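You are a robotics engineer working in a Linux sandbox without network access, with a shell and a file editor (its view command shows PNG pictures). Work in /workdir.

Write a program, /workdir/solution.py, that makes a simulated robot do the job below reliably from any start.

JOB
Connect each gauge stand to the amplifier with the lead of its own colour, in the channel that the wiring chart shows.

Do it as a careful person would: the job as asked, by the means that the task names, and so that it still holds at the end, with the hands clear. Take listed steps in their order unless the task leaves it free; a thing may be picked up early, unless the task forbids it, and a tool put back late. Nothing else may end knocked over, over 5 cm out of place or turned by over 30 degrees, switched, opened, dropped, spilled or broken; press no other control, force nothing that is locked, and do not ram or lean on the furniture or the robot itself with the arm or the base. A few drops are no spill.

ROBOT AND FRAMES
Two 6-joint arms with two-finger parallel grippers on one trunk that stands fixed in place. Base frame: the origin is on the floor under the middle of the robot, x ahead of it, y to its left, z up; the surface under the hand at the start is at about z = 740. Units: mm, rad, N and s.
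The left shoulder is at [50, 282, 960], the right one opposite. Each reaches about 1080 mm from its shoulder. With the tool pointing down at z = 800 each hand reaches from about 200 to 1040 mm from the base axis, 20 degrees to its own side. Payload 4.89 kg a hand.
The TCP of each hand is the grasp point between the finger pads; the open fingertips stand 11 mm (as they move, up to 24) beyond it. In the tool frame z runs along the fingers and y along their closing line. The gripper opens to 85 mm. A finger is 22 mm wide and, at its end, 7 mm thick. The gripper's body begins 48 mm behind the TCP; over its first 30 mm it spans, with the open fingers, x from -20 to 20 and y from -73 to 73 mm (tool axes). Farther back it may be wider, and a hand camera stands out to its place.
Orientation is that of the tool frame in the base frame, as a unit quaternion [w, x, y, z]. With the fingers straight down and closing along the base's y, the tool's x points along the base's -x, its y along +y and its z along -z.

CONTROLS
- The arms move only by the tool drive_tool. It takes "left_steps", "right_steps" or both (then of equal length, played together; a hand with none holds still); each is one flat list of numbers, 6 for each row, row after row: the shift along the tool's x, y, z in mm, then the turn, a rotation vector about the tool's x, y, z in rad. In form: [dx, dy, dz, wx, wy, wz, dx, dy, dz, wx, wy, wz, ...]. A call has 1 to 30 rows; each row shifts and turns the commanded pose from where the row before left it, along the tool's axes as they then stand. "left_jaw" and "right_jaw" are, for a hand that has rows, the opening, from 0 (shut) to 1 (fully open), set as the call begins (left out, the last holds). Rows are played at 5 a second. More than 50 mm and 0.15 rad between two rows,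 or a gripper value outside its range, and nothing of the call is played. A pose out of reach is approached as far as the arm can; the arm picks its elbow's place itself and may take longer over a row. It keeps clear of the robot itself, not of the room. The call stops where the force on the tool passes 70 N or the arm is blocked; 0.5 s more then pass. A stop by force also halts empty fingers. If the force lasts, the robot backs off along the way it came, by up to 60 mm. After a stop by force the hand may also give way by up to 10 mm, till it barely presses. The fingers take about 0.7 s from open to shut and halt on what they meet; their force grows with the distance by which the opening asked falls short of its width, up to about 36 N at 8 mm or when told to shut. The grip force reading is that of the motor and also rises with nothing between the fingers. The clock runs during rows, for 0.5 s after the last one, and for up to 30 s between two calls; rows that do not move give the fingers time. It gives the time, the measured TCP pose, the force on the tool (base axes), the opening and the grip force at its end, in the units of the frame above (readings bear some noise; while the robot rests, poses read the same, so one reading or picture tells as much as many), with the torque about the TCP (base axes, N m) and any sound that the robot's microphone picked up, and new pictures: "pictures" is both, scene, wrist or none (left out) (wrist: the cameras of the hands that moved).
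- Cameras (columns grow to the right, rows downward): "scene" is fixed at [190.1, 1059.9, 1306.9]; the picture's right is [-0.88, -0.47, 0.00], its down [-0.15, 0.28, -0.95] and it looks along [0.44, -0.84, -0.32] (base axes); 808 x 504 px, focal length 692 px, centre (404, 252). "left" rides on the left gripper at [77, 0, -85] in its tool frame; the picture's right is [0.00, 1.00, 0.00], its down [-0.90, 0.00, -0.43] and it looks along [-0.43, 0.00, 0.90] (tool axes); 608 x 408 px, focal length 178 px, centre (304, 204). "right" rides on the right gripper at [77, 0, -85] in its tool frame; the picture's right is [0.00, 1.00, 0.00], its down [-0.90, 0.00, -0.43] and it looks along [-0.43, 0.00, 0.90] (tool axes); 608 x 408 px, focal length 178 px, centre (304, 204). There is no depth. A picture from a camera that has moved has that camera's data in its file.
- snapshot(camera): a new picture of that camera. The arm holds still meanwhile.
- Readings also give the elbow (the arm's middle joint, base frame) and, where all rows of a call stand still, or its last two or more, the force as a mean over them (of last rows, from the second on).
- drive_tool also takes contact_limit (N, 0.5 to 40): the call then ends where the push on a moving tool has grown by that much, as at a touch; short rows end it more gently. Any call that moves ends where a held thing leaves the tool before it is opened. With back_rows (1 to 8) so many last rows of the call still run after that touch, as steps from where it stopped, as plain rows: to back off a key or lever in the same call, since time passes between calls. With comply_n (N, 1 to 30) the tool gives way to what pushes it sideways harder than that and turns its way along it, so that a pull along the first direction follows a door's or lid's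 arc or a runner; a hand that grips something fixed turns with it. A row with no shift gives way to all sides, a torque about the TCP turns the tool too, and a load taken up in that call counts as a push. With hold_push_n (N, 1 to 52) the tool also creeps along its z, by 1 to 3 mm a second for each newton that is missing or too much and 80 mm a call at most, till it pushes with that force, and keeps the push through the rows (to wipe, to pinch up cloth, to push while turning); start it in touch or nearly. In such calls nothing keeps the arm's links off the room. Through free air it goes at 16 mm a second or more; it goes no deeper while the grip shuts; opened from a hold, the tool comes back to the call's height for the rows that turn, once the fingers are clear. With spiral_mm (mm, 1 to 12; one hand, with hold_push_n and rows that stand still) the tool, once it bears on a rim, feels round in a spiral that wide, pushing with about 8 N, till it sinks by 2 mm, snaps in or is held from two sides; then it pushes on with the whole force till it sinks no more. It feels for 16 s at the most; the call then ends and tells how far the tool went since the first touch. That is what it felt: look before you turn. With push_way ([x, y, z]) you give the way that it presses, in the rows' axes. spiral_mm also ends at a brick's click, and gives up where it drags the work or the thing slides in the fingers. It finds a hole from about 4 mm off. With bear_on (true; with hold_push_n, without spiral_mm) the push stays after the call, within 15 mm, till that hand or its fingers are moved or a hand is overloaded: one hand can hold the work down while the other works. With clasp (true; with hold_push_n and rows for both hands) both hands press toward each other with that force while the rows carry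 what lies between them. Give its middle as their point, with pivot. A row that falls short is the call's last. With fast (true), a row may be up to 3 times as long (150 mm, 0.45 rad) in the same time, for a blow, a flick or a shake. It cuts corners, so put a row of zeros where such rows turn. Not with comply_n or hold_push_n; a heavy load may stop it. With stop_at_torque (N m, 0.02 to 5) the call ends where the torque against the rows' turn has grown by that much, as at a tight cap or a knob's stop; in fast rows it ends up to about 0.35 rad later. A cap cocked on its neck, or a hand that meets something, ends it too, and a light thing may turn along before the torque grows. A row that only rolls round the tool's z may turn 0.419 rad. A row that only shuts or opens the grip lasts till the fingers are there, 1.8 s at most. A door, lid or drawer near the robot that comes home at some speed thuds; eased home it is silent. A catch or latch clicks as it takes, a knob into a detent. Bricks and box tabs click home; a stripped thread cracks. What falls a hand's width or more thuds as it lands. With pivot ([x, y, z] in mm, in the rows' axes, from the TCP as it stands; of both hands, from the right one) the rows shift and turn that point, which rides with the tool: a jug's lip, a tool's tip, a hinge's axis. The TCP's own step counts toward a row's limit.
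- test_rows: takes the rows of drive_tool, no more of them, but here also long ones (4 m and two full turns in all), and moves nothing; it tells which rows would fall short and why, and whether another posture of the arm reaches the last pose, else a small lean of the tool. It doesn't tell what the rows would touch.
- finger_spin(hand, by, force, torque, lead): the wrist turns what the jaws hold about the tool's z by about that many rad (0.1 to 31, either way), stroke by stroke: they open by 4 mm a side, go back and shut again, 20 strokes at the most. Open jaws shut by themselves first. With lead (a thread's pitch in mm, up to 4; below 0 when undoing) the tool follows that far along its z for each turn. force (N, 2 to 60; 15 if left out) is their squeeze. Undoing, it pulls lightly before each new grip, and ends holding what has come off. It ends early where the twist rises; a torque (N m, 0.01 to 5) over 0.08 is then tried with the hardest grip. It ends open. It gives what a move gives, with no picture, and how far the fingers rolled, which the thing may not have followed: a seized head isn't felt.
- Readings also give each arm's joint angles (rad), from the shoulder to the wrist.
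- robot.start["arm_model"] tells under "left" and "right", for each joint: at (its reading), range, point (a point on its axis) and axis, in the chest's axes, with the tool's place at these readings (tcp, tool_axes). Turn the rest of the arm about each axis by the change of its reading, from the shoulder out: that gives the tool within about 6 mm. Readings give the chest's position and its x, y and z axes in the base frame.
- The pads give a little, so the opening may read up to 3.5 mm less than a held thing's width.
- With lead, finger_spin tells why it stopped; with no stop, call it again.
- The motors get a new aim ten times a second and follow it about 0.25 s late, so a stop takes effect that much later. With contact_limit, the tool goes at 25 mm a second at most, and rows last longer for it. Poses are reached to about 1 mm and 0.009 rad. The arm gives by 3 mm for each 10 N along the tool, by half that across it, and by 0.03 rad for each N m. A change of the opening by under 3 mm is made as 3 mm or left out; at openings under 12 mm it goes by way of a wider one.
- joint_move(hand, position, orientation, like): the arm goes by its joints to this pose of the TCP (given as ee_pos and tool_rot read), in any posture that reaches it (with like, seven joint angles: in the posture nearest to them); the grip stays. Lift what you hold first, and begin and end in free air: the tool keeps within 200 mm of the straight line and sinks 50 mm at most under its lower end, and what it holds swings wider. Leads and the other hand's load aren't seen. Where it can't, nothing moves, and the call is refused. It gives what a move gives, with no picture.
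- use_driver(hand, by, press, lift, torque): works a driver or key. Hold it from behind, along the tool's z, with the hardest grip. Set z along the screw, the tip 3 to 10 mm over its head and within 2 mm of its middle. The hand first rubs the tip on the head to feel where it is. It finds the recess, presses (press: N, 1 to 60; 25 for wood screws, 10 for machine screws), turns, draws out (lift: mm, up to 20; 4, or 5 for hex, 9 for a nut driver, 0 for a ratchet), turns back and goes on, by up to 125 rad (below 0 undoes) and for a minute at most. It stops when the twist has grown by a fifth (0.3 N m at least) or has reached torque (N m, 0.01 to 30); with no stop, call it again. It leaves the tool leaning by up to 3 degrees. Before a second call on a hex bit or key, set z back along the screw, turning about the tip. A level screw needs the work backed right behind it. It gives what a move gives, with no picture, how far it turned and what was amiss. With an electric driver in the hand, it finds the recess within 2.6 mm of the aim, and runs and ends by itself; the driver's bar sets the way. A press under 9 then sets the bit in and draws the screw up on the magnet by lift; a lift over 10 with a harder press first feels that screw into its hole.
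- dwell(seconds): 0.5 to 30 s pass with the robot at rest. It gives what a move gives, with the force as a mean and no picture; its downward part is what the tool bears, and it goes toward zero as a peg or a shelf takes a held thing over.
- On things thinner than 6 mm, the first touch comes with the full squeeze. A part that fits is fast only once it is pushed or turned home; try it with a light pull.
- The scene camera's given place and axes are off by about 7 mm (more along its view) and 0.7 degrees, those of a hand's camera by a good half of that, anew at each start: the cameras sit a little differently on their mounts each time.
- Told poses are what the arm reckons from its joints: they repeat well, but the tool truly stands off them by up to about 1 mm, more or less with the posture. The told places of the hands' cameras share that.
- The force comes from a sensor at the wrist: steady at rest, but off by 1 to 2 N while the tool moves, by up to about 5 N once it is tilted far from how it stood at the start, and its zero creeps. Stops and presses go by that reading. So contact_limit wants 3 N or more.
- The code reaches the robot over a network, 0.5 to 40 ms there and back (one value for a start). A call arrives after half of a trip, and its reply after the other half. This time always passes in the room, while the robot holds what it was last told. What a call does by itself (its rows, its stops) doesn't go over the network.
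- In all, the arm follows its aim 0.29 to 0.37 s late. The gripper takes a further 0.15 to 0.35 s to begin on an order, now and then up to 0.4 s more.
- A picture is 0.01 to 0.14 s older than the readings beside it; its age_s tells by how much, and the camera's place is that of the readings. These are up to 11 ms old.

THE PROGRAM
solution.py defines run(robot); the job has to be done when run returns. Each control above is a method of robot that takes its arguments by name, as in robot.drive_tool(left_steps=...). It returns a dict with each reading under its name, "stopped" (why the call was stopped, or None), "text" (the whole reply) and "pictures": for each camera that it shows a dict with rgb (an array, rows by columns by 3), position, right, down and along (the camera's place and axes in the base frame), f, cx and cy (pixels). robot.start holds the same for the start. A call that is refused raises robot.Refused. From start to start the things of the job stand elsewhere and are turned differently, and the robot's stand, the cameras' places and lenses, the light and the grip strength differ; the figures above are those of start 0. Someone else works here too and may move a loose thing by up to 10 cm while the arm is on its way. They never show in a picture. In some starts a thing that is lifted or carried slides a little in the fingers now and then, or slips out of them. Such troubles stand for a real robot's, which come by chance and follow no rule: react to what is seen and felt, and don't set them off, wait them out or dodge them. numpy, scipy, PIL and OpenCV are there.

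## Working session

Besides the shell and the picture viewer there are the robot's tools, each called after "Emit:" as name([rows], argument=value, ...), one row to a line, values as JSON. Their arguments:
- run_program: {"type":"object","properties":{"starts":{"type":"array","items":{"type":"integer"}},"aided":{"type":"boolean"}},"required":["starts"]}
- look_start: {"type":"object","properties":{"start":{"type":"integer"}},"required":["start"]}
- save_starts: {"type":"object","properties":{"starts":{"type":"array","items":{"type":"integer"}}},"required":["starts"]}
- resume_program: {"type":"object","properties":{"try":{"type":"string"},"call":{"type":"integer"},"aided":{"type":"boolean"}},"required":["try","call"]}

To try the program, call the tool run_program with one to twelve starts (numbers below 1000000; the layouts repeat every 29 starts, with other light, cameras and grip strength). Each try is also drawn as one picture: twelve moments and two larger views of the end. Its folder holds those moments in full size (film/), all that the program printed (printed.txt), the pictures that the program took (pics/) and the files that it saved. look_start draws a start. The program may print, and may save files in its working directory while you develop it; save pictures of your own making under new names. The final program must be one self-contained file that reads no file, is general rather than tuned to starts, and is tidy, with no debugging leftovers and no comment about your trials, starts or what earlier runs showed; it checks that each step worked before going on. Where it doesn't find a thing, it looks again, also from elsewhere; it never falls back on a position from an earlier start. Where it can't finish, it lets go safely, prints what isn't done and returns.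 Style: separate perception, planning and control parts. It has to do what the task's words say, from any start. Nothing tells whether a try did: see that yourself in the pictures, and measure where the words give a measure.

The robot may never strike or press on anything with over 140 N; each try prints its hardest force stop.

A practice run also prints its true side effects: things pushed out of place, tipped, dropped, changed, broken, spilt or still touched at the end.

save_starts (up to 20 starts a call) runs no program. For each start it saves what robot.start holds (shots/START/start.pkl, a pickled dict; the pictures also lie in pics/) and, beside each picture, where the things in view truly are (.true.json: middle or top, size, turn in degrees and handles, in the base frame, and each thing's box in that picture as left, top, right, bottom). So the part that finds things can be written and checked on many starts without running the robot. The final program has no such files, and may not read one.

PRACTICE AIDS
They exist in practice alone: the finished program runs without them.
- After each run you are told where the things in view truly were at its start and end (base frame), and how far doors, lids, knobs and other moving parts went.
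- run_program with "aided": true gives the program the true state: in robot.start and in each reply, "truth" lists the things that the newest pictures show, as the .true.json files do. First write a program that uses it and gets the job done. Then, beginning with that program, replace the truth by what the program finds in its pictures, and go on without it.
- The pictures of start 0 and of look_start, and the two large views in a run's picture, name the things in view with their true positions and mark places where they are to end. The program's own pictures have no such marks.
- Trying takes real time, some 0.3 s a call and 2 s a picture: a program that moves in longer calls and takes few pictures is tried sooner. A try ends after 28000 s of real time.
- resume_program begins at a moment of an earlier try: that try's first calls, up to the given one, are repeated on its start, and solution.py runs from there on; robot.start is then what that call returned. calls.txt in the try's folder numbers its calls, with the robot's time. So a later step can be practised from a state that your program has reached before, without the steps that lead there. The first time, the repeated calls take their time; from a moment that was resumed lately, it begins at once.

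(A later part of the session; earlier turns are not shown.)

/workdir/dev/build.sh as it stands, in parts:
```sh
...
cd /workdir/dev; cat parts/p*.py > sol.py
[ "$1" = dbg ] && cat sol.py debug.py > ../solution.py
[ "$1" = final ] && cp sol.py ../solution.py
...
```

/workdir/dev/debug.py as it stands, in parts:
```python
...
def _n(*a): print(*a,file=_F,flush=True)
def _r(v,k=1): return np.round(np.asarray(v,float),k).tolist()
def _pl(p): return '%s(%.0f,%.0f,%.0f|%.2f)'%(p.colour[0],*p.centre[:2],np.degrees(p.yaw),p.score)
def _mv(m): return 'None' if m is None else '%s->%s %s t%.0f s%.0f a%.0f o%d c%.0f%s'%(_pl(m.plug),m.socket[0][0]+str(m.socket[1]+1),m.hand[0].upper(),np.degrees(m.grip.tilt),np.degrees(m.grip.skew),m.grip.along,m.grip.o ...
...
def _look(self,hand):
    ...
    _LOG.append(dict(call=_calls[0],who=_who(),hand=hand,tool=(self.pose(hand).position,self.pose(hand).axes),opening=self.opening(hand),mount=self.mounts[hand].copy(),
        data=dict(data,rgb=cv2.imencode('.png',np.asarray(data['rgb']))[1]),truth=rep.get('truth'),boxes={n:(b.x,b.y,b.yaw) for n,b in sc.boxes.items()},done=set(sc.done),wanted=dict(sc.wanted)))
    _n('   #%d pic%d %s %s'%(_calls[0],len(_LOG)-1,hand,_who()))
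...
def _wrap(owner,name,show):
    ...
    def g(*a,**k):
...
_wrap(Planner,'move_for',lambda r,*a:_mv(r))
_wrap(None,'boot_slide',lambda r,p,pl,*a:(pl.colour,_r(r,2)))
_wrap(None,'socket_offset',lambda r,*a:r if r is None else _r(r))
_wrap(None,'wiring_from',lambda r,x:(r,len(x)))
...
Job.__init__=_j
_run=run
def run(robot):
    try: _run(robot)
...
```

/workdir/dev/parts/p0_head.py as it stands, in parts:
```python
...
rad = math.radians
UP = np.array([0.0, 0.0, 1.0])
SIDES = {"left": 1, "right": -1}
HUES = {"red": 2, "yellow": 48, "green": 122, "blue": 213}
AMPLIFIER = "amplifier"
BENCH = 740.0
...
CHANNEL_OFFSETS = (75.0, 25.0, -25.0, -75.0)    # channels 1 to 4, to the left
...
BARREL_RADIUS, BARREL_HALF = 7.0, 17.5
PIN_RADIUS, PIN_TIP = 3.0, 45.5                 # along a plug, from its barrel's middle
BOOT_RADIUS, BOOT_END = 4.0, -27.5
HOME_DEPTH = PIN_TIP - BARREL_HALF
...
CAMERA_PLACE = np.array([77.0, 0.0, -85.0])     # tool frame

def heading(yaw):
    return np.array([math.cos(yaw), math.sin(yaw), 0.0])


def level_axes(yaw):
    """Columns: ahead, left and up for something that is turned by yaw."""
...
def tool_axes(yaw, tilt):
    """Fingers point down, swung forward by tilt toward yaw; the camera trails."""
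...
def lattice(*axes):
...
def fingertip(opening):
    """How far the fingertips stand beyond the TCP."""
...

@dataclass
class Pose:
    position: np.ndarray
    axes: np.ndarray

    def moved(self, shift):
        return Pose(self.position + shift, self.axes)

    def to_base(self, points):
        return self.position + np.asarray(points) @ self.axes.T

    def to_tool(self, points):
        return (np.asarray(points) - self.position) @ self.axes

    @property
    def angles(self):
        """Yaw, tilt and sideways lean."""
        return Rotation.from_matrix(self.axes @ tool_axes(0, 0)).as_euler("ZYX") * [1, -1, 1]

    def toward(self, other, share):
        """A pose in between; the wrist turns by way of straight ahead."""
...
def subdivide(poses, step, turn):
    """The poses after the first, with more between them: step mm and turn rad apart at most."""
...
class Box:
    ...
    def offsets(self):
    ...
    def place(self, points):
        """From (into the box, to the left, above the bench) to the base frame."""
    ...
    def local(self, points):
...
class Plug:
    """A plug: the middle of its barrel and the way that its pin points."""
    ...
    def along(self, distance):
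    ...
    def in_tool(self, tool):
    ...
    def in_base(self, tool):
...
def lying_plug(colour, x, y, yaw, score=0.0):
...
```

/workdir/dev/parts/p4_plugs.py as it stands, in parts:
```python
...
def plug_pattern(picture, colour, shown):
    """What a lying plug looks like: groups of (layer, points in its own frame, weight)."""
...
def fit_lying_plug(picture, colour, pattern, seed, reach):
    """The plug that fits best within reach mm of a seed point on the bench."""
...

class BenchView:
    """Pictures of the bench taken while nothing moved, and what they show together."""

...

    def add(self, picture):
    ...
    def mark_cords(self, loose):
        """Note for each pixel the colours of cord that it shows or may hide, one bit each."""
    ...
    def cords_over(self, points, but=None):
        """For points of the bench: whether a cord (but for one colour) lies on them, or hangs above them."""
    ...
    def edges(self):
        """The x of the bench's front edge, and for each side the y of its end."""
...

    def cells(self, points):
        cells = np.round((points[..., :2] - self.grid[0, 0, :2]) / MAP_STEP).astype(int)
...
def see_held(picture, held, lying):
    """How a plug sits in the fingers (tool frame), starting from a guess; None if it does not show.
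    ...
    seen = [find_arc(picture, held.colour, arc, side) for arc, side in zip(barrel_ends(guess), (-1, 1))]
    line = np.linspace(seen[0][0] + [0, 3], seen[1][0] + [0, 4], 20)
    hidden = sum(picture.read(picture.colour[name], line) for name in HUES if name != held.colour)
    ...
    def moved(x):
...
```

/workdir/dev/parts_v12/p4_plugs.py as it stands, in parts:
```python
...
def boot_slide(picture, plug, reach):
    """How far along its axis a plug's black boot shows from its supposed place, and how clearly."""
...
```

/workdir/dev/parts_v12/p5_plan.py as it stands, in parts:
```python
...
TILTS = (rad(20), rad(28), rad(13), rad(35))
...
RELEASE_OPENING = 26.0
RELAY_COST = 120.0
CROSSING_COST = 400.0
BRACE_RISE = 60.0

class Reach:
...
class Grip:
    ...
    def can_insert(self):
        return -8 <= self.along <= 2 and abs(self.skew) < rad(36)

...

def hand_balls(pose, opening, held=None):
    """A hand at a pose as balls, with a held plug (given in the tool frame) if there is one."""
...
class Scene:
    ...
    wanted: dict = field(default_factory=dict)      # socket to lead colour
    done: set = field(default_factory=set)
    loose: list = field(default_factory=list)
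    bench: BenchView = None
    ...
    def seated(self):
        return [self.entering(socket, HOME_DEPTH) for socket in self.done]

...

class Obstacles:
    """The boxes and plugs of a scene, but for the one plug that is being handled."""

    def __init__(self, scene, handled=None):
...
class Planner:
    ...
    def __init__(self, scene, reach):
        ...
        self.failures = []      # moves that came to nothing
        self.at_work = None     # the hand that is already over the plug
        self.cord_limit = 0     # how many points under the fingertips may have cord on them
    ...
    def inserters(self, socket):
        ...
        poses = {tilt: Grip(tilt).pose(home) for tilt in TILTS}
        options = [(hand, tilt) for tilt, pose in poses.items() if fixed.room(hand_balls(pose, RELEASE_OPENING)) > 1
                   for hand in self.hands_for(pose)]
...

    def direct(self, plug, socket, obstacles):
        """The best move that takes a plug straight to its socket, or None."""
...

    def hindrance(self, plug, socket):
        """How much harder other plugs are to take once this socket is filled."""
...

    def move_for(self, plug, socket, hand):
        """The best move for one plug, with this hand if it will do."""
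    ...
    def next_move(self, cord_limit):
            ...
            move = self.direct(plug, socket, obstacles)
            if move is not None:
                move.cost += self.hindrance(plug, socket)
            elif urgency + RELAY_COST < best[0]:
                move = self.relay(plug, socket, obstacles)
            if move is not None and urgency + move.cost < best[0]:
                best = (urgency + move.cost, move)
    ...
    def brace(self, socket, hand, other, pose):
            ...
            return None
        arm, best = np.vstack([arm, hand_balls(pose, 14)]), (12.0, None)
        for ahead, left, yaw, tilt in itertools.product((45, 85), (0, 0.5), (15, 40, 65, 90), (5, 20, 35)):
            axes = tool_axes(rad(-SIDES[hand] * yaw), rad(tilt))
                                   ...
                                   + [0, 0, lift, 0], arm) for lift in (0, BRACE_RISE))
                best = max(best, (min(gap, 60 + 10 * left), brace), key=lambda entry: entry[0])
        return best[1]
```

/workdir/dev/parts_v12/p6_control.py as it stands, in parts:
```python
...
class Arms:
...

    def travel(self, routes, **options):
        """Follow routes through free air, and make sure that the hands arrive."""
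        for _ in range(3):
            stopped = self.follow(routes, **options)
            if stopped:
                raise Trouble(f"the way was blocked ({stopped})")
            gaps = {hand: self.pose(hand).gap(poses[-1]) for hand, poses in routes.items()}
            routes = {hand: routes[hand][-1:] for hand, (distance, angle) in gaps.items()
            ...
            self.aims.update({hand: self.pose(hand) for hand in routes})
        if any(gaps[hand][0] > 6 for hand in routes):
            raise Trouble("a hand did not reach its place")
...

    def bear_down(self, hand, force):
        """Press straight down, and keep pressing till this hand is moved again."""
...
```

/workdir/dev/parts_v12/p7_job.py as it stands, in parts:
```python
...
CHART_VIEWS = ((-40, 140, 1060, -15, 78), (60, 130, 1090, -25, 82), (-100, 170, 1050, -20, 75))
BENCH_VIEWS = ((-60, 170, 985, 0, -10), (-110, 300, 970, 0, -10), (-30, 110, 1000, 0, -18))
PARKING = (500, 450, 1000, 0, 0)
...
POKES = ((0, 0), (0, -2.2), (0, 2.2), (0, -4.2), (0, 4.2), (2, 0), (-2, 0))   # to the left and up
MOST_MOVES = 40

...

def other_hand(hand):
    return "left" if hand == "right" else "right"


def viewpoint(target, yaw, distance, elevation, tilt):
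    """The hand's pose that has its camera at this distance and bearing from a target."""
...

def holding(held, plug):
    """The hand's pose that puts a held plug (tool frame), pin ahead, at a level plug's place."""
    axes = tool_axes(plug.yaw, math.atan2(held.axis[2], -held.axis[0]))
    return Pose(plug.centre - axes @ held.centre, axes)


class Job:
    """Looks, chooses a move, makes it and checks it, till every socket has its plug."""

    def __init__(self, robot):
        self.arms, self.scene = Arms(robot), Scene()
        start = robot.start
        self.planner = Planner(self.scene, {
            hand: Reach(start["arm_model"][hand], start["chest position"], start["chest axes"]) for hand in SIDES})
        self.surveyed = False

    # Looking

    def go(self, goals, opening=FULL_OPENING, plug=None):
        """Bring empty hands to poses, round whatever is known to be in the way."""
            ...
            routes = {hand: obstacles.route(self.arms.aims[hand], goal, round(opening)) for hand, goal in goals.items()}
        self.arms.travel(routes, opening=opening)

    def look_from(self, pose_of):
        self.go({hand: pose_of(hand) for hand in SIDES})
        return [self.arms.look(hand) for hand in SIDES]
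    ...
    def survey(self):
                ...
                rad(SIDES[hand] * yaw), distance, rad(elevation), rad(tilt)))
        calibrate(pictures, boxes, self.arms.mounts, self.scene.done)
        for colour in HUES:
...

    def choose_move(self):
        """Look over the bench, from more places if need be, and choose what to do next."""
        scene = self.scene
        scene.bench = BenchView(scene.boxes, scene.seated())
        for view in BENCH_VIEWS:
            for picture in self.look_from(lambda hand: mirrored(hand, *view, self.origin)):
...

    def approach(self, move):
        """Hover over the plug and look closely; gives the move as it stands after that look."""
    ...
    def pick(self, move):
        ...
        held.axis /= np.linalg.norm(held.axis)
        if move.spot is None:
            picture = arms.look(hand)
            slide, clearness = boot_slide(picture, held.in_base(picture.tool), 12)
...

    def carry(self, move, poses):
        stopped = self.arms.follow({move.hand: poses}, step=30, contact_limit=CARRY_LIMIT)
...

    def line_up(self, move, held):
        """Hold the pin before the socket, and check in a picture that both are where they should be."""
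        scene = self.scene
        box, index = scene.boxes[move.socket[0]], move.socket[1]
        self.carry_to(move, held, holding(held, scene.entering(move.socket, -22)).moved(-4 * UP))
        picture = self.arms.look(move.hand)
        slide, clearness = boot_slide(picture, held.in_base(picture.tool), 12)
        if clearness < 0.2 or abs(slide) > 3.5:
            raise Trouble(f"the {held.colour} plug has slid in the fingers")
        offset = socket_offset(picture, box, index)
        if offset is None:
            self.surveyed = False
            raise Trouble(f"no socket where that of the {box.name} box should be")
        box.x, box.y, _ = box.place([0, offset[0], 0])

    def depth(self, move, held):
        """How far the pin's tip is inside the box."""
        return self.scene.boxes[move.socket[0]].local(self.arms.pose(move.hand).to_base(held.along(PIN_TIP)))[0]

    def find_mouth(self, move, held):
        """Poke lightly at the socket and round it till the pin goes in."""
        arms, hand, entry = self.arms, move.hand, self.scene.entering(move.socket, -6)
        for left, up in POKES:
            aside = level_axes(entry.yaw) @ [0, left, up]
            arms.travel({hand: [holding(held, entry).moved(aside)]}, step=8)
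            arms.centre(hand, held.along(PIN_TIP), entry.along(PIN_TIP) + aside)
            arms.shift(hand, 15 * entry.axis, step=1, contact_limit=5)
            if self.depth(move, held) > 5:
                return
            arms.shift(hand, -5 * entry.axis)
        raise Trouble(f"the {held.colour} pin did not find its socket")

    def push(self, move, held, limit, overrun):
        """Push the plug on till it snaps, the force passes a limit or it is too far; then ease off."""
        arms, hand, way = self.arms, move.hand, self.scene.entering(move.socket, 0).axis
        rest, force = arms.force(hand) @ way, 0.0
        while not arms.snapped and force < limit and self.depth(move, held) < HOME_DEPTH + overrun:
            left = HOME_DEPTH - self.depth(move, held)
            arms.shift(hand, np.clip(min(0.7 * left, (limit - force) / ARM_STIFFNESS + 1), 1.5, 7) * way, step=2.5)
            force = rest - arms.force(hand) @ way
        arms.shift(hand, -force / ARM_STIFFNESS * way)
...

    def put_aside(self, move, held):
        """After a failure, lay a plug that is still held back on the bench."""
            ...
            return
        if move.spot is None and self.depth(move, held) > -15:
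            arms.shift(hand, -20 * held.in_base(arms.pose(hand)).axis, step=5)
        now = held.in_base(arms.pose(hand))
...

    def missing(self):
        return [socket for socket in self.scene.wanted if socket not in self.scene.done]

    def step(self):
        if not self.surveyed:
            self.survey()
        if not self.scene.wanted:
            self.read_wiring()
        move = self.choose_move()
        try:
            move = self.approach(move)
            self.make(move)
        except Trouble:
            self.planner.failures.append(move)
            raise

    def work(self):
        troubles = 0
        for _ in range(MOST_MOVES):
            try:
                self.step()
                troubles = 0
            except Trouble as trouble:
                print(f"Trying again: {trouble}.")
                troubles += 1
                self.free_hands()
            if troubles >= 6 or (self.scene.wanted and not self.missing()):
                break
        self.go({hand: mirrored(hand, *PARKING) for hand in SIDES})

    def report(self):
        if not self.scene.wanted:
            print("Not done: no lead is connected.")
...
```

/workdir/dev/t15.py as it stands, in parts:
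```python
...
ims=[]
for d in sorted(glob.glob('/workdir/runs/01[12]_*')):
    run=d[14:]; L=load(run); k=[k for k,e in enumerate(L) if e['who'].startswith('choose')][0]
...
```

View /workdir/dev/m0.png

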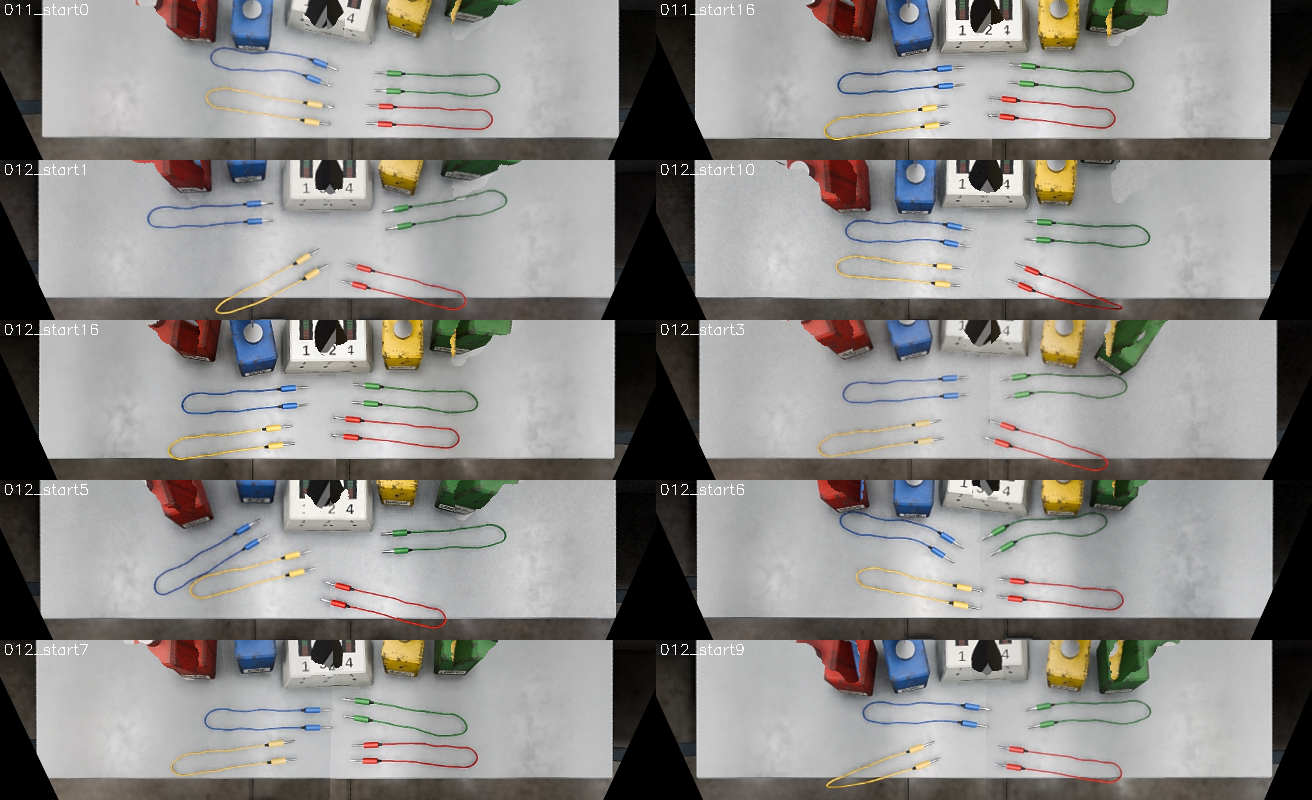

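```bash
cd /workdir/dev; python3 - <<'EOF'
import re
def sub(s,a,b,n=1):
    assert s.count(a)>=1,a
    return s.replace(a,b)
def cut(s,a,b,new):
    i=s.index(a); j=s.index(b,i) if b else len(s); return s[:i]+new+s[j:]

s=open('parts/p4_plugs.py').read()
s=sub(s,"seen[1][0] + [0, 4], 20)","seen[1][0] + [0, 7], 24)")
s=sub(s,"    def cells(self, points):",'''    def standing_out(self, plug):
        """How far a plug stands out from its seated place: infinity if it is gone, None if it is hidden."""
        fits = [boot_slide(picture, plug) for picture in self.pictures
                if picture.sample(picture.clear, plug.along(np.array([-50.0, -25.0, 0.0]))).min() > 0.99
                and np.linalg.norm(picture.eye - plug.centre) < 450]
        if not fits:
            return None
        slide, clearness = max(fits, key=lambda fit: fit[1])
        return -slide if clearness > 0.25 else np.inf

    def cells(self, points):''')
s=sub(s,"class BenchView:",'''def boot_slide(picture, plug):
    """How far along its axis a plug's barrel and black boot show from their supposed place, and how clearly."""
    paint = picture.colour[plug.colour]
    dark = np.clip((0.75 - picture.bright) / 0.35, 0, 1) * (1 - paint)
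    side = np.cross(plug.axis, picture.eye - plug.along(BOOT_END))
    side /= np.linalg.norm(side)
    slides = np.arange(-22, 6.1, 0.5)

    def mean(layer, first, last, width):
        line = plug.along(slides[:, None] + np.linspace(first, last, 12)) + 3.2 * np.cross(side, plug.axis)
        return np.mean([picture.sample(layer, line + aside * side) for aside in (-width, 0, width)], axis=(0, 2))

    scores = (0.5 * mean(dark, BOOT_END, -BARREL_HALF, 1) + 0.5 * mean(paint, -BARREL_HALF, 0, 4)
              - 0.5 * mean(paint, BOOT_END, -BARREL_HALF, 4))
    return slides[np.argmax(scores)], scores.max()


class BenchView:''')
open('parts/p4_plugs.py','w').write(s)

s=open('parts/p5_plan.py').read()
s=sub(s,"CROSSING_COST = 400.0\n","ORDER_COST = 250.0\nLEAD_LENGTH = 260.0         # of a folded lead, from its barrels to its bend\nASIDE = 360.0               # from the amplifier's middle: no plugged cord comes to lie there\nASTRIDE_OPENING = 9.0       # wider than a boot, narrower than a barrel\n")
s=sub(s,"return -8 <= self.along <= 2 and","return abs(self.along) <= 8 and")
s=sub(s,'''@dataclass
class Scene:''','''@dataclass
class Sweep:
    """Draw a folded lead aside, with shut fingers that are set down inside its loop."""
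    pair: Plug
    hand: str
    poses: list


@dataclass
class Press:
    """Push a plug home from behind; the other hand holds the box down if it has a brace."""
    hand: str
    tilt: float
    brace: Pose = None


@dataclass
class Scene:''')
s=sub(s,"    done: set = field(default_factory=set)\n","    filled: set = field(default_factory=set)\n    home: set = field(default_factory=set)          # those of the filled whose plugs are fast\n")
s=s.replace("self.done","self.filled")
s=sub(s,'''

class Obstacles:''','''
    def plugs(self, colour):
        return [plug for plug in self.loose if plug.colour == colour]

    def pair(self, colour):
        """For a lead that lies folded, a plug midway between its two; else None."""
        plugs = self.plugs(colour)
        if (len(plugs) < 2 or np.linalg.norm(plugs[0].centre - plugs[1].centre) > 100
                or plugs[0].axis @ plugs[1].axis < 0.6):
            return None
        axis = plugs[0].axis + plugs[1].axis
        return Plug(colour, (plugs[0].centre + plugs[1].centre) / 2, axis / np.linalg.norm(axis))


class Obstacles:''')
s=sub(s,'''def hand_balls(''','''def astride(plug, tilt):
    """The hand's pose with a finger on each side of a plug's boot, against the barrel's rear."""
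    axes = tool_axes(plug.yaw, tilt)
    return Pose(plug.along(-BARREL_HALF) - 1.5 * UP - axes @ [-11, 0, fingertip(ASTRIDE_OPENING)], axes)


def cord_side(plug):
    """1 if the cord runs off to the left, -1 if to the right."""
    return -1 if plug.axis[1] > 0 else 1


def hand_balls(''')
s=sub(s,"        self.at_work = None ","        self.sweeps = []        # the colours of the leads that were drawn aside, once for each time\n        self.at_work = None ")
s=cut(s,"        options = [(hand, tilt) for tilt","    def direct",'''        return [(hand, tilt) for tilt, pose in poses.items() if fixed.room(hand_balls(pose, RELEASE_OPENING)) > 1
                for hand in self.hands_for(pose)]

''')
s=cut(s,"    def hindrance","    def move_for",'''    def covering(self, colour):
        """How much of the other loose leads this one will hang over once it is plugged in."""
        ends = [self.scene.entering(socket, 0).centre[1] for socket in self.scene.free_sockets(colour)]
        return sum(np.mean((min(ends) - 100 < ys) & (ys < max(ends) + 100))
                   for ys in (plug.along(np.linspace(-LEAD_LENGTH, PIN_TIP, 60))[:, 1]
                              for plug in self.scene.loose if plug.colour != colour))

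    def misorder(self, plug, socket):
        """What it costs to begin a folded lead with this plug and socket.

        The socket on the lead's own side comes first. It takes the rear plug, so that the other
        stays clear of the boxes. A lead from far out gives its front plug: the rear one would
        shove the other into the cords that are already there.
        """
        pair = self.scene.pair(plug.colour)
        if pair is None:
            return 0.0
        side = cord_side(pair)
        ys = [side * self.scene.entering(free, 0).centre[1] for free in self.scene.free_sockets(plug.colour)]
        own_side = side * self.scene.entering(socket, 0).centre[1] == max(ys)
        rear = side * np.cross(pair.axis, plug.centre - pair.centre)[2] > 0
        far_out = side * pair.centre[1] - max(ys) > 200
        return ORDER_COST * (2 * (not own_side) + (rear == far_out))

    def urgency(self, plug, socket):
        """Low for what should go first: a lead that is begun, then the one that will cover least."""
        if len(self.scene.free_sockets(plug.colour)) == 1:
            return -4 * ORDER_COST
        waiting = sorted((colour for colour in HUES if len(self.scene.free_sockets(colour)) == 2), key=self.covering)
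        return 3 * ORDER_COST * waiting.index(plug.colour) + self.misorder(plug, socket)

    def sweep(self, pair):
        """The way out to the bench's end for a folded lead, or None if no hand can go it."""
        bench, side = self.scene.bench, cord_side(pair)
        front, ends = bench.edges()
        end = ends[side] - 40 * side
        inside = pair.along(-np.arange(50.0, 171, 10))[:, :2]
        inside = inside[:max(1, (inside[:, 0] > front + 25).sum())]
        ys = np.linspace(inside[-1, 1] + 60 * side, end - 170 * side, 60)
        lane = next((x for x in front + np.arange(85, 25, -10) if not bench.cords_over(
            lattice(x + np.arange(-24, 37, 2), ys, [0]), but=pair.colour).any()), front + 25)
        points = [inside[0], inside[-1], (lane, ys[0]), (lane, ys[-1]), (front + 140, end)]
        poses = [Pose(np.r_[point, BENCH + fingertip(0) + 1.5], tool_axes(pair.yaw, 0)) for point in points]
        fixed = Obstacles(replace(self.scene, loose=[]))
        if min(fixed.room(hand_balls(pose, 0)) for pose in subdivide(poses, 20, 1)) < 5:
            return None
        return next((Sweep(pair, hand, poses) for hand in self.hands_for(*poses)), None)

    def next_sweep(self):
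        """A lead that lies in front of another would be buried under its cord, so it goes aside first."""
        self.at_work, middle = None, self.scene.boxes[AMPLIFIER].y
        pairs = [pair for pair in map(self.scene.pair, HUES)
                 if pair is not None and abs(pair.centre[1] - middle) < ASIDE]
        buried = [pair for pair, other in itertools.permutations(pairs, 2)
                  if cord_side(pair) == cord_side(other) and pair.along(-100)[0] < other.along(-100)[0]
                  and self.sweeps.count(pair.colour) < 3]
        return next(filter(None, map(self.sweep, buried)), None)

''')
s=cut(s,"            if move is not None:\n                move.cost +=","            if move is not None and urgency",'''            if move is None and urgency + RELAY_COST < best[0]:
                move = self.relay(plug, socket, obstacles)
''')
s=sub(s,"(45, 85), (0, 0.5), (15","(20, 45, 85), (-0.6, 0, 0.5), (15")
s=sub(s,"min(gap, 60 + 10 * left)","min(gap, 50 + 20 * left - abs(ahead - 45) / 10)")
s=sub(s,"hand_balls(pose, 14)]), (12.0, None)","hand_balls(pose, 9)]), (12.0, None)")
s+='''
    def press(self, socket, hand):
        """How to push a plug home: with this hand if it will do, and with the light amplifier held down."""
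        self.at_work, home = hand, self.scene.entering(socket, HOME_DEPTH)
        ways = [Press(hand, tilt) for tilt in TILTS[:2] for hand in self.hands_for(astride(home, tilt))]
        if socket[0] == AMPLIFIER:
            offset = CHANNEL_OFFSETS[socket[1]]
            for way in sorted(ways, key=lambda way: SIDES[way.hand] * offset < 0):
                way.brace = self.brace(socket, other_hand(way.hand), way.hand, astride(home, way.tilt))
                if way.brace is not None:
                    return way
        return ways[0] if ways else None
'''
open('parts/p5_plan.py','w').write(s)

s=open('parts/p0_head.py').read()
s=sub(s,"def heading(yaw):",'''def other_hand(hand):
    return "left" if hand == "right" else "right"


def heading(yaw):''')
open('parts/p0_head.py','w').write(s)

s=open('parts/p6_control.py').read()
s=sub(s,'''    def travel(self, routes, **options):
        """Follow routes through free air, and make sure that the hands arrive."""''','''    def travel(self, routes, within=6.0, **options):
        """Follow routes through free air, and make sure that the hands end within so many mm of their goals."""''')
s=sub(s,"gaps[hand][0] > 6 for","gaps[hand][0] > within for")
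s=sub(s,"    def bear_down(",'''    def feel_round(self, hand, way):
        """Press lightly along a way, and search in a spiral for a hole."""
        aim = self.aims[hand]
        self.play({hand: [aim] * 5}, hold_push_n=9, spiral_mm=7, push_way=(way @ aim.axes).tolist())
        self.aims[hand] = self.pose(hand)

    def bear_down(''')
open('parts/p6_control.py','w').write(s)

s=open('parts/p7_job.py').read()
s=cut(s,"def other_hand","def viewpoint","")
s=sub(s,"BENCH_VIEWS = ((-60, 170, 985, 0, -10), (-110, 300, 970, 0, -10), (-30, 110, 1000, 0, -18))","BENCH_VIEWS = ((-60, 200, 985, 0, -10), (-30, 110, 1000, 0, -18), (-50, 380, 970, 0, 0))")
s=cut(s,"POKES =","MOST_MOVES","LABEL_HEIGHT = 17.0\nSEATED_DEPTH = 13.0     # from here on a socket holds its plug\n")
s=cut(s,"def holding","class Job",'''def holding(held, plug):
    """The hand's pose that puts a held plug (tool frame), pin ahead, at a level plug's place."""
    axes = tool_axes(plug.yaw, math.atan2(held.axis[2], -held.axis[0]))
    return Pose(plug.along(PIN_TIP) - axes @ held.along(PIN_TIP), axes)


def showing(held, plug):
    """Like holding, but lowered till the camera sees the barrel's front against a stand's white label."""
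    pose = holding(held, plug)
    eye, front = pose.to_base(CAMERA_PLACE), plug.along(BARREL_HALF) + BARREL_RADIUS * UP
    behind = front + (front - eye) * (HOME_DEPTH + LINE_UP_GAP) / ((front - eye) @ plug.axis)
    return pose.moved(-np.clip(behind[2] - BENCH - LABEL_HEIGHT, 4, 18) * UP)


''')
s=sub(s,"LABEL_HEIGHT = 17.0","LINE_UP_GAP = 25.0\nLABEL_HEIGHT = 17.0")
s=sub(s,"def go(self, goals, opening=FULL_OPENING, plug=None):","def go(self, goals, opening=FULL_OPENING, plug=None, within=6.0):")
s=sub(s,"self.arms.travel(routes, opening=opening)\n",'''self.arms.travel(routes, within, opening=opening)

    def park(self, *hands):
        self.go({hand: mirrored(hand, *PARKING) for hand in hands}, within=np.inf)
''')
s=sub(s,"self.go({hand: pose_of(hand) for hand in SIDES})","self.go({hand: pose_of(hand) for hand in SIDES}, within=np.inf)")
s=s.replace("self.scene.done","self.scene.filled")
s=cut(s,"    def choose_move","    def approach",'''    def look_over_bench(self, view):
        """Add a view to what is known of the bench; gives whether every plug is accounted for."""
        scene = self.scene
        for picture in self.look_from(lambda hand: mirrored(hand, *view, self.origin)):
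            scene.bench.add(picture)
        scene.loose = [plug for colour in HUES if scene.free_sockets(colour)
                       for plug in scene.bench.plugs(colour)[:len(scene.free_sockets(colour))]]
        scene.bench.mark_cords(scene.loose)
        standing = {socket: scene.bench.standing_out(scene.entering(socket, HOME_DEPTH)) for socket in scene.filled}
        self.standing = standing
        return len(scene.loose) + len(scene.filled) == len(scene.wanted)

    def look_closely(self, hand, plugs):
        """Find lying plugs again in a picture from just above them."""
        scene, found = self.scene, []
        picture = self.arms.look(hand)
        scene.bench.add(picture)
        for old in plugs:
            pattern = plug_pattern(picture, old.colour, scene.bench.shown[-1])
            plug = fit_lying_plug(picture, old.colour, pattern, old.centre, 6)
            if plug.score < 0.55 or np.linalg.norm(plug.centre - old.centre) > 12:
                raise Trouble(f"the {old.colour} plug is not where it was")
            scene.loose = [plug if other is old else other for other in scene.loose]
            found.append(plug)
        scene.bench.mark_cords(scene.loose)
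        return found

    # Drawing a lead aside

    def draw_aside(self, sweep):
        arms, hand, colour = self.arms, sweep.hand, sweep.pair.colour
        self.planner.sweeps.append(colour)
        self.park(other_hand(hand))
        self.go({hand: sweep.poses[0].moved(HOVER * UP - 30 * sweep.pair.axis)})
        self.look_closely(hand, self.scene.plugs(colour))
        start, *rest = sweep.poses
        arms.travel({hand: [start.moved(HOVER * UP), start.moved(15 * UP)]}, step=15, opening=0)
        arms.follow({hand: [start]}, step=3, contact_limit=5)
        if arms.pose(hand).position[2] > start.position[2] + 1.5:
            raise Trouble("something lies under the fingers")
        if arms.follow({hand: rest}, step=30, contact_limit=CARRY_LIMIT):
            raise Trouble(f"the {colour} lead caught on something")
        back = rest[-1].toward(rest[-2], 0.05)
        arms.travel({hand: [back, back.moved(HOVER * UP)]}, step=15)

    # Handling a plug

''')
s=cut(s,"        scene = self.scene\n        for _ in range(3):\n            self.go({other","            again =",'''        for _ in range(3):
            self.park(other_hand(move.hand))
            self.go({move.hand: move.grip.pose(move.plug).moved(HOVER * UP)}, move.grip.opening, move.plug)
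            plug, = self.look_closely(move.hand, [move.plug])
''')
s=cut(s,"        if move.spot is None:\n            picture = arms.look(hand)","    def carry(",'''        return (see_held(arms.look(hand), held, lying=True) if move.spot is None else None) or held

''')
s=cut(s,"    def line_up","    def put_aside",'''    def line_up(self, move, held):
        """Hold the pin before the socket, and see where both are; gives the plug in the tool frame."""
        scene = self.scene
        box, index = scene.boxes[move.socket[0]], move.socket[1]
        self.carry_to(move, held, showing(held, scene.entering(move.socket, -LINE_UP_GAP)))
        picture = self.arms.look(move.hand)
        seen = see_held(picture, held, lying=False)
        if seen is None or np.linalg.norm(seen.centre - held.centre) > 7:
            raise Trouble(f"the {held.colour} plug has slid in the fingers")
        offset = socket_offset(picture, box, index)
        if offset is None:
            self.surveyed = False
            raise Trouble(f"no socket where that of the {box.name} box should be")
        box.x, box.y, _ = box.place([0, offset[0], 0])
        pose = holding(seen, scene.entering(move.socket, SEATED_DEPTH + 6))
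        if (Obstacles(replace(scene, loose=[])).room(hand_balls(pose, RELEASE_OPENING)) < 0
                or not self.planner.reach[move.hand].covers(pose)):
            raise Trouble(f"the {held.colour} plug sits askew in the fingers")
        return seen

    def depth(self, hand, held, socket):
        """How far the pin's tip is inside the box."""
        return self.scene.boxes[socket[0]].local(self.arms.pose(hand).to_base(held.along(PIN_TIP)))[0]

    def find_mouth(self, move, held):
        """Poke lightly at the socket; if the pin bears on the rim, feel round for the hole."""
        arms, hand, entry = self.arms, move.hand, self.scene.entering(move.socket, -7)
        arms.travel({hand: [holding(held, entry)]}, step=8)
        arms.centre(hand, held.along(PIN_TIP), entry.along(PIN_TIP))
        arms.shift(hand, 17 * entry.axis, step=1, contact_limit=6)
        for _ in range(2):
            if self.depth(hand, held, move.socket) > 6.5:
                return
            arms.feel_round(hand, entry.axis)
        if self.depth(hand, held, move.socket) < 6.5:
            raise Trouble(f"the {held.colour} pin did not find its socket")

    def push(self, hand, held, socket, limit, deepest):
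        """Push a plug on till it snaps, the force passes a limit or it is at the deepest; then ease off."""
        arms, way = self.arms, self.scene.entering(socket, 0).axis
        rest, force = arms.force(hand) @ way, 0.0
        while not arms.snapped and force < limit and self.depth(hand, held, socket) < deepest:
            left = min(deepest, HOME_DEPTH) - self.depth(hand, held, socket)
            arms.shift(hand, np.clip(min(0.7 * left, (limit - force) / ARM_STIFFNESS + 1), 1.5, 7) * way, step=2.5)
            force = rest - arms.force(hand) @ way
        arms.shift(hand, -force / ARM_STIFFNESS * way)

    def insert(self, move, held):
        """Push the plug in as far as it goes without shifting the box."""
        name, index = move.socket
        self.arms.snapped = False
        self.find_mouth(move, held)
        limit = 18 - abs(self.scene.boxes[name].offsets[index]) / 15
        self.push(move.hand, held, move.socket, limit, HOME_DEPTH + min(2, 3 - move.grip.along))
        if not self.arms.snapped and self.depth(move.hand, held, move.socket) < SEATED_DEPTH:
            raise Trouble(f"the {held.colour} pin jams in its socket")

    def hold_down(self, hand, pose):
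        self.go({hand: pose.moved(BRACE_RISE * UP)}, opening=0)
        self.arms.travel({hand: [pose.moved(10 * UP)]}, step=15)
        if self.arms.follow({hand: [pose.moved(-8 * UP)]}, step=3, contact_limit=6):
            self.arms.bear_down(hand, BRACE_FORCE)

    def press_home(self, socket, hand=None):
        """Push a plug that is in its socket home from behind, where the fingers cannot slip on it."""
        arms, scene = self.arms, self.scene
        press = self.planner.press(socket, hand)
        if press is None:
            raise Trouble(f"no hand reaches the {scene.wanted[socket]} plug")
        hand, idle = press.hand, other_hand(press.hand)
        plug = scene.entering(socket, SEATED_DEPTH - 6)
        pose = astride(plug, press.tilt)
        self.park(idle)
        self.go({hand: pose.moved(HOVER * UP)}, RELEASE_OPENING)
        arms.follow({hand: [pose.moved(20 * UP), pose]}, step=10, contact_limit=CARRY_LIMIT)
        arms.centre(hand, np.zeros(3), pose.position)
        arms.set_opening(hand, ASTRIDE_OPENING)
        if press.brace:
            self.hold_down(idle, press.brace)
        arms.snapped = False
        self.push(hand, plug.in_tool(pose), socket, PUSH_LIMIT, HOME_DEPTH + 5)
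        if press.brace:
            arms.travel({idle: [press.brace.moved(BRACE_RISE * UP)]}, step=15)
            self.park(idle)
        arms.shift(hand, -3 * plug.axis)
        self.release(hand)
        if not arms.snapped:
            self.surveyed = False
            raise Trouble(f"the {plug.colour} plug did not snap home")
        scene.home.add(socket)

    def make(self, move):
        held = self.pick(move)
        try:
            if move.spot is not None:
                self.lay_down(move, held, move.spot)
                return
            held = self.line_up(move, held)
            self.insert(move, held)
        except Trouble:
            self.put_aside(move, held)
            raise
        self.release(move.hand)
        self.scene.filled.add(move.socket)
        self.scene.loose = [plug for plug in self.scene.loose if plug is not move.plug]
        if self.arms.snapped:
            self.scene.home.add(move.socket)
        else:
            self.press_home(move.socket, move.hand)

''')
s=sub(s,"if move.spot is None and self.depth(move, held) > -15:\n            arms.shift(hand, -20 * held.in_base(arms.pose(hand)).axis, step=5)",
"if move.spot is None and self.depth(hand, held, move.socket) > -15:\n            arms.shift(hand, -30 * held.in_base(arms.pose(hand)).axis, step=5)")
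s=cut(s,"    def missing","    def work",'''    def missing(self):
        return [socket for socket in self.scene.wanted if socket not in self.scene.home]

    def step(self):
        """Look, and do the next thing."""
        scene, planner = self.scene, self.planner
        if not self.surveyed:
            self.survey()
        if not scene.wanted:
            self.read_wiring()
        scene.bench = BenchView(scene.boxes, scene.seated())
        for view in BENCH_VIEWS:
            if not self.look_over_bench(view) and view != BENCH_VIEWS[-1]:
                continue
            for socket in scene.filled - scene.home:
                if self.presses.count(socket) < 2:
                    self.presses.append(socket)
                    return self.press_home(socket)
            sweep = planner.next_sweep()
            if sweep is not None:
                return self.draw_aside(sweep)
            move = planner.next_move(3) or planner.next_move(25)
            if move is not None:
                try:
                    move = self.approach(move)
                    return self.make(move)
                except Trouble:
                    planner.failures.append(move)
                    raise
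        raise Trouble("no plug that can be taken was found")

''')
s=sub(s,"        self.surveyed = False\n\n    # Looking","        self.surveyed = False\n        self.presses = []\n\n    # Looking")
s=sub(s,"troubles >= 6","troubles >= 4")
s=sub(s,"        self.go({hand: mirrored(hand, *PARKING) for hand in SIDES})","        self.park(*SIDES)")
open('parts/p7_job.py','w').write(s)

s=open('debug.py').read()
s=s.replace("set(sc.done)","set(sc.filled)")
s=cut(s,"_wrap(None,'boot_slide'","_wrap(None,'socket_offset'",'''def _sh(r,p,h,lying=None):
    if r is None: return None
    b=r.in_base(p.tool); g=h.in_base(p.tool); return _r([*((b.centre-g.centre)@level_axes(g.yaw)),np.degrees(math.asin(b.axis[2]))])
_wrap(None,'see_held',_sh)
_wrap(Planner,'next_sweep',lambda r,*a:r and (_pl(r.pair),r.hand,[_r(p.position[:2],0) for p in r.poses]))
_wrap(Job,'look_over_bench',lambda r,j,v:(r,{k[0][0]+str(k[1]+1):v for k,v in j.standing.items()}))
_wrap(Planner,'press',lambda r,*a:r and (r.hand,round(np.degrees(r.tilt)),r.brace and (_r(r.brace.position,0),_r(np.degrees(r.brace.angles),0))))
_dp=Job.depth
def _depth(self,*a): r=_dp(self,*a); _n('      d%.1f'%r); return r
Job.depth=_depth
''')
s=re.sub(r"_wrap\(Planner,'brace'.*\n","",s)
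s=s.replace("_run=run\n",'''_ct=Job.carry_to
def _carry_to(self,move,held,goal):
    V=int(abs(self.arms.robot.start['left_ee_pos'][0])*10+0.5)%3
    mates=[p for p in self.scene.plugs(move.plug.colour) if p is not move.plug]; start=self.arms.aims[move.hand]
    if mates and move.spot is None and abs(goal.position[1]-start.position[1])>230 and start.position[2]<775:
        _n('variant',V); side=cord_side(move.plug)
        if V==1:
            via=Pose(mates[0].centre*[1,1,0]+[0,-100*side,start.position[2]+HOVER],goal.axes)
            self.carry(move,[start.moved(HOVER*UP),via])
        if V==2:
            top=start.moved(220*UP)
            self.carry(move,[top,Pose(np.r_[goal.position[:2],top.position[2]],goal.axes)])
            return self.carry(move,[goal])
    _ct(self,move,held,goal)
Job.carry_to=_carry_to
_run=run
''')
open('debug.py','w').write(s)
EOF
./build.sh dbg; python3 -c "
import truth
for s in range(32): print(s,int(abs(truth.start(s)['left_ee_pos'][0])*10+0.5)%3,end=';')"
cat > t16.py <<'EOF'
from t7 import *
for d in sorted(glob.glob('/workdir/runs/01[12]_*')):
    run=d[14:]; L=load(run); k=[k for k,e in enumerate(L) if e['who'].startswith('choose')][0]
    sc,pl=setup(L,[k,k+1]); print(run,sc.bench.edges()[0],round(sc.boxes[AMPLIFIER].y))
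    while True:
        t=time.time(); w=pl.next_sweep()
        if w is None: break
        print('  ',_pl(w.pair),w.hand,[p.position[:2].round().tolist() for p in w.poses[1:]],'%.1f'%(time.time()-t))
        side=cord_side(w.pair); e=w.poses[-1].position
        sc.loose=[p for p in sc.loose if p.colour!=w.pair.colour]+[lying_plug(w.pair.colour,e[0]-55+dx,e[1]-side*250,-side*rad(100)) for dx in (-21,21)]
    sc.bench.cords_over=lambda p,but=None: np.zeros(p.shape[:-1],bool)
    while sc.loose:
        m=pl.next_move(3)
        if m is None: print('   stuck'); break
        print('    ',_mv(m),end='')
        if m.socket[0]==AMPLIFIER: r=pl.press(m.socket,m.hand); print(' press',r.hand[0],r.brace is not None,end='')
        sc.loose=[p for p in sc.loose if p.colour!=m.plug.colour]; sc.filled|=set(sc.free_sockets(m.plug.colour))
    print(' ',[(r.hand[0],r.brace is not None) for r in (pl.press((AMPLIFIER,i),None) for i in (2,3))])
EOF
python3 t16.py
```

```text
0 1;1 1;2 2;3 1;4 1;5 1;6 2;7 1;8 0;9 2;10 2;11 1;12 2;13 2;14 0;15 1;16 2;17 2;18 2;19 1;20 1;21 0;22 1;23 0;24 2;25 0;26 0;27 1;28 2;29 2;30 0;31 1;011_start0 620.0 55Traceback (most recent call last):
  File "/workdir/dev/t16.py", line 8, in <module>
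    print('  ',_pl(w.pair),w.hand,[p.position[:2].round().tolist() for p in w.poses[1:]],'%.1f'%(time.time()-t))
               ^^^
NameError: name '_pl' is not defined. Did you mean: 'pl'?
```

```bash
cd /workdir/dev; sed -i 's/^from t7 import \*/from t7 import *\nfrom t7 import _pl,_mv/' t16.py; python3 t16.py | sed 's/|[0-9.]*//g; s/, /,/g'
```

```text
011_start0 620.0 55
   r(676,-82,88) right [[670.0,-252.0],[685.0,-312.0],[685.0,-444.0],[760.0,-614.0]] 0.1
   y(682,90,-100) left [[710.0,258.0],[705.0,318.0],[705.0,542.0],[760.0,712.0]] 0.0
     b(802,77,-113)->b1 L t13 s15 a0 o35 c34     g(776,-103,88)->g1 R t20 s0 a0 o29 c0     y(684,462,-100)->a1 L t28 s0 a0 o29 c6 press l True     r(684,-364,100)->a2 R t20 s-15 a0 o35 c22 press l True  [('r',True),('r',True)]
011_start16 672.0 47
   r(745,-10,84) right [[727.0,-179.0],[737.0,-239.0],[737.0,-440.0],[812.0,-610.0]] 0.0
   y(725,174,-83) left [[704.0,343.0],[757.0,403.0],[757.0,540.0],[812.0,710.0]] 0.0
     g(846,-59,85)->g1 R t35 s-25 a0 o40 c56     b(840,141,-85)->b1 L t28 s34 a0 o46 c57     y(736,460,-100)->a1 L t20 s0 a0 o29 c0 press l True     r(736,-360,100)->a2 R t20 s-15 a0 o35 c22 press l True  [('r',True),('r',True)]
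012_start1 570.0 -49
   r(623,-129,75) right [[597.0,-226.0],[655.0,-286.0],[655.0,-538.0],[710.0,-708.0]] 0.0
   y(648,-1,-59) left [[596.0,85.0],[655.0,145.0],[655.0,444.0],[710.0,614.0]] 0.0
     g(786,-224,101)->g1 L t20 s-165 a7 o35 c163 RELAYg(700,-240,71)     b(797,127,-86)->b1 L t28 s15 a0 o35 c28     y(634,364,-100)->a1 L t20 s0 a0 o29 c0 press l True     r(634,-458,100)->a2 R t20 s-15 a0 o35 c22 press l True  [('r',True),('r',True)]
012_start10 572.0 -104
   r(620,-210,67) right [[601.0,-256.0],[647.0,-316.0],[647.0,-592.0],[712.0,-762.0]] 0.1
   y(629,-7,-95) left [[643.0,163.0],[657.0,223.0],[657.0,390.0],[712.0,560.0]] 0.0
     g(755,-248,86)->a3 R t35 s-25 a0 o40 c56 press r True     b(745,-34,-101)->b1 R t28 s165 a0 o35 c161 RELAYb(676,40,-101)     y(636,310,-100)->a1 L t20 s0 a0 o29 c0 press l True     r(636,-512,100)->a2 R t20 s-15 a0 o35 c22 press l True  [('r',True),('r',True)]
012_start16 672.0 46
   r(745,-10,83) right [[725.0,-179.0],[737.0,-239.0],[737.0,-442.0],[812.0,-612.0]] 0.1
   y(725,174,-82) left [[702.0,343.0],[757.0,403.0],[757.0,538.0],[812.0,708.0]] 0.0
     g(846,-59,84)->g1 R t35 s-25 a0 o40 c56     b(840,141,-85)->b1 L t28 s34 a0 o46 c57     y(736,458,-100)->a1 L t20 s0 a0 o29 c0 press l True     r(736,-362,100)->a2 R t20 s-15 a0 o35 c22 press l True  [('r',True),('r',True)]
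012_start3 622.0 -39
   r(680,-88,72) right [[648.0,-183.0],[707.0,-243.0],[707.0,-542.0],[762.0,-712.0]] 0.0
   y(686,104,-82) left [[661.0,272.0],[707.0,332.0],[707.0,442.0],[762.0,612.0]] 0.0
     g(818,-123,98)->g1 R t20 s-25 a0 o33 c52     b(814,42,-85)->b1 L t20 s0 a0 o29 c0     y(686,362,-100)->a1 L t20 s0 a0 o29 c0 press l True     r(686,-462,100)->a2 R t20 s-15 a0 o35 c22 press l True  [('r',True),('r',True)]
012_start5 572.0 50
   r(628,20,76) right [[599.0,-96.0],[657.0,-156.0],[657.0,-442.0],[712.0,-612.0]] 0.0
   y(702,130,-75) left [[660.0,295.0],[597.0,355.0],[597.0,542.0],[712.0,712.0]] 0.1
     g(777,-121,94)->g1 R t20 s-15 a0 o35 c22     b(786,252,-60)->b1 L t20 s0 a0 o29 c0     y(636,462,-100)->a1 L t20 s0 a0 o29 c0 press l True     r(636,-362,100)->a2 R t20 s-15 a0 o35 c22 press l True  [('r',True),('r',True)]
012_start6 622.0 -99
   r(691,-175,84) right [[672.0,-344.0],[707.0,-404.0],[707.0,-588.0],[762.0,-758.0]] 0.0
   y(676,-47,-101) left [[710.0,120.0],[707.0,180.0],[707.0,388.0],[762.0,558.0]] 0.0
     g(796,-154,118)->g1 R t20 s-34 a0 o46 c51     b(816,-11,-122)->b1 L t13 s15 a0 o35 c34     y(686,308,-100)->a1 L t20 s0 a0 o29 c0 press l True     r(686,-508,100)->a2 R t20 s-15 a0 o35 c22 press l True  [('r',True),('r',True)]
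012_start7 622.0 -108
   y(685,14,-83) left [[663.0,183.0],[707.0,243.0],[707.0,390.0],[762.0,560.0]] 0.1
     b(786,-71,-88)->b1 L t28 s15 a0 o35 c28     r(703,-210,92)->a2 R t20 s-15 a0 o35 c22 press l True     g(807,-189,84)->g1 R t28 s-15 a-6 o35 c35     y(686,310,-100)->a1 L t20 s0 a0 o29 c0 press l True  [('r',True),('r',True)]
012_start9 620.0 53
   r(669,-21,81) right [[647.0,-170.0],[705.0,-230.0],[705.0,-440.0],[760.0,-610.0]] 0.0
   y(673,206,-70) left [[646.0,281.0],[705.0,341.0],[705.0,544.0],[760.0,714.0]] 0.0
     b(792,81,-99)->b1 L t20 s15 a0 o35 c22     r(684,-360,100)->a2 R t20 s-15 a0 o35 c22 press l True     g(793,-89,100)->g1 L t20 s-180 a0 o29 c133 RELAYg(724,-160,70)     y(684,464,-100)->a1 L t20 s0 a0 o29 c0 press l True  [('r',True),('r',True)]
```

```bash
cd /workdir/dev; cat > t17.py <<'EOF'
from t7 import *
from t7 import _pl,_mv
for d in sorted(glob.glob('/workdir/runs/01[12]_*')):
    run=d[14:]; L=load(run); k=[k for k,e in enumerate(L) if e['who'].startswith('choose')][0]
    sc,pl=setup(L,[k,k+1])
    if run=='012_start7':
        pair=sc.pair('red'); print(pair, pl.sweep(pair)); 
        for x,y in ((762,-760),(707,-590),(700,-260)): print([pl.reach[h].covers(Pose(np.array([x,y,765.]),tool_axes(pair.yaw,0))) for h in SIDES])
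    sc.loose=[p for p in sc.loose if p.colour in('green','blue')]; allp=list(sc.loose)
    sc.bench.cords_over=lambda p,but=None: np.zeros(p.shape[:-1],bool)
    for c in ('green','blue'):
        sc.loose=allp; r,f=sorted(sc.plugs(c),key=lambda p:-p.centre[0])
        m=pl.direct(r,(c,0),Obstacles(sc,r))
        if m and m.cost<40: continue
        sc.loose=[p for p in allp if p is not f]
        m2=pl.direct(r,(c,0),Obstacles(sc,r)); sc.loose=allp
        P=list(itertools.islice(pl.picks(r,Obstacles(sc,r)),6))
        print(run,_mv(m),'| no mate:',_mv(m2),[(round(np.degrees(g.tilt)),round(np.degrees(g.skew)),g.along) for _,g in P])
EOF
python3 t17.py | sed 's/|[0-9.]*)/)/g; s/, /,/g'
```

```text
011_start16 g(846,-59,85)->g1 R t35 s-25 a0 o40 c56 | no mate: g(846,-59,85)->g1 R t35 s-25 a0 o40 c56 [(35,-25,0),(28,-34,0),(35,-25,-6),(35,-25,7),(28,-25,-6),(28,-34,7)]
011_start16 b(840,141,-85)->b1 L t28 s34 a0 o46 c57 | no mate: b(840,141,-85)->b1 L t28 s34 a0 o46 c57 [(28,34,0),(28,34,-6),(28,34,7),(20,34,0),(35,34,0),(35,25,0)]
012_start1 None | no mate: None [(20,-165,7),(28,-165,-6),(20,-165,0),(20,-155,0),(20,-155,-6),(20,-165,7)]
012_start10 None | no mate: None [(35,-25,0),(28,-34,0),(28,-25,0),(20,-34,-6),(35,-25,-6),(35,-25,7)]
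012_start10 None | no mate: None [(28,165,0),(28,165,7),(20,155,0),(35,165,0),(28,165,0),(28,155,0)]
012_start16 g(846,-59,84)->g1 R t35 s-25 a0 o40 c56 | no mate: g(846,-59,84)->g1 R t35 s-25 a0 o40 c56 [(35,-25,0),(28,-34,0),(28,-25,0),(35,-25,-6),(35,-25,7),(28,-25,-6)]
012_start16 b(840,141,-85)->b1 L t28 s34 a0 o46 c57 | no mate: b(840,141,-85)->b1 L t28 s34 a0 o46 c57 [(28,34,0),(28,34,-6),(28,34,7),(20,34,0),(35,34,0),(35,25,0)]
012_start3 g(818,-123,98)->g1 R t20 s-25 a0 o33 c52 | no mate: g(818,-123,98)->g1 R t20 s-25 a0 o33 c52 [(20,-165,0),(28,-165,0),(20,-165,-6),(20,-165,7),(28,-165,-6),(28,-165,7)]
012_start6 None | no mate: None [(20,-180,0),(28,-180,0),(20,-180,7),(28,-180,-6),(28,-180,7),(20,-180,0)]
Plug(colour='red',centre=array([ 684.07358661,-208.51689242, 747.        ]),axis=array([-0.01771493, 0.99984308, 0.        ]),score=0.0) None
[False,False]
[False,False]
[False,False]
012_start9 None | no mate: None [(20,-180,0),(28,-180,0),(20,-180,-6),(20,-180,7),(13,-180,0),(28,-180,-6)]
```

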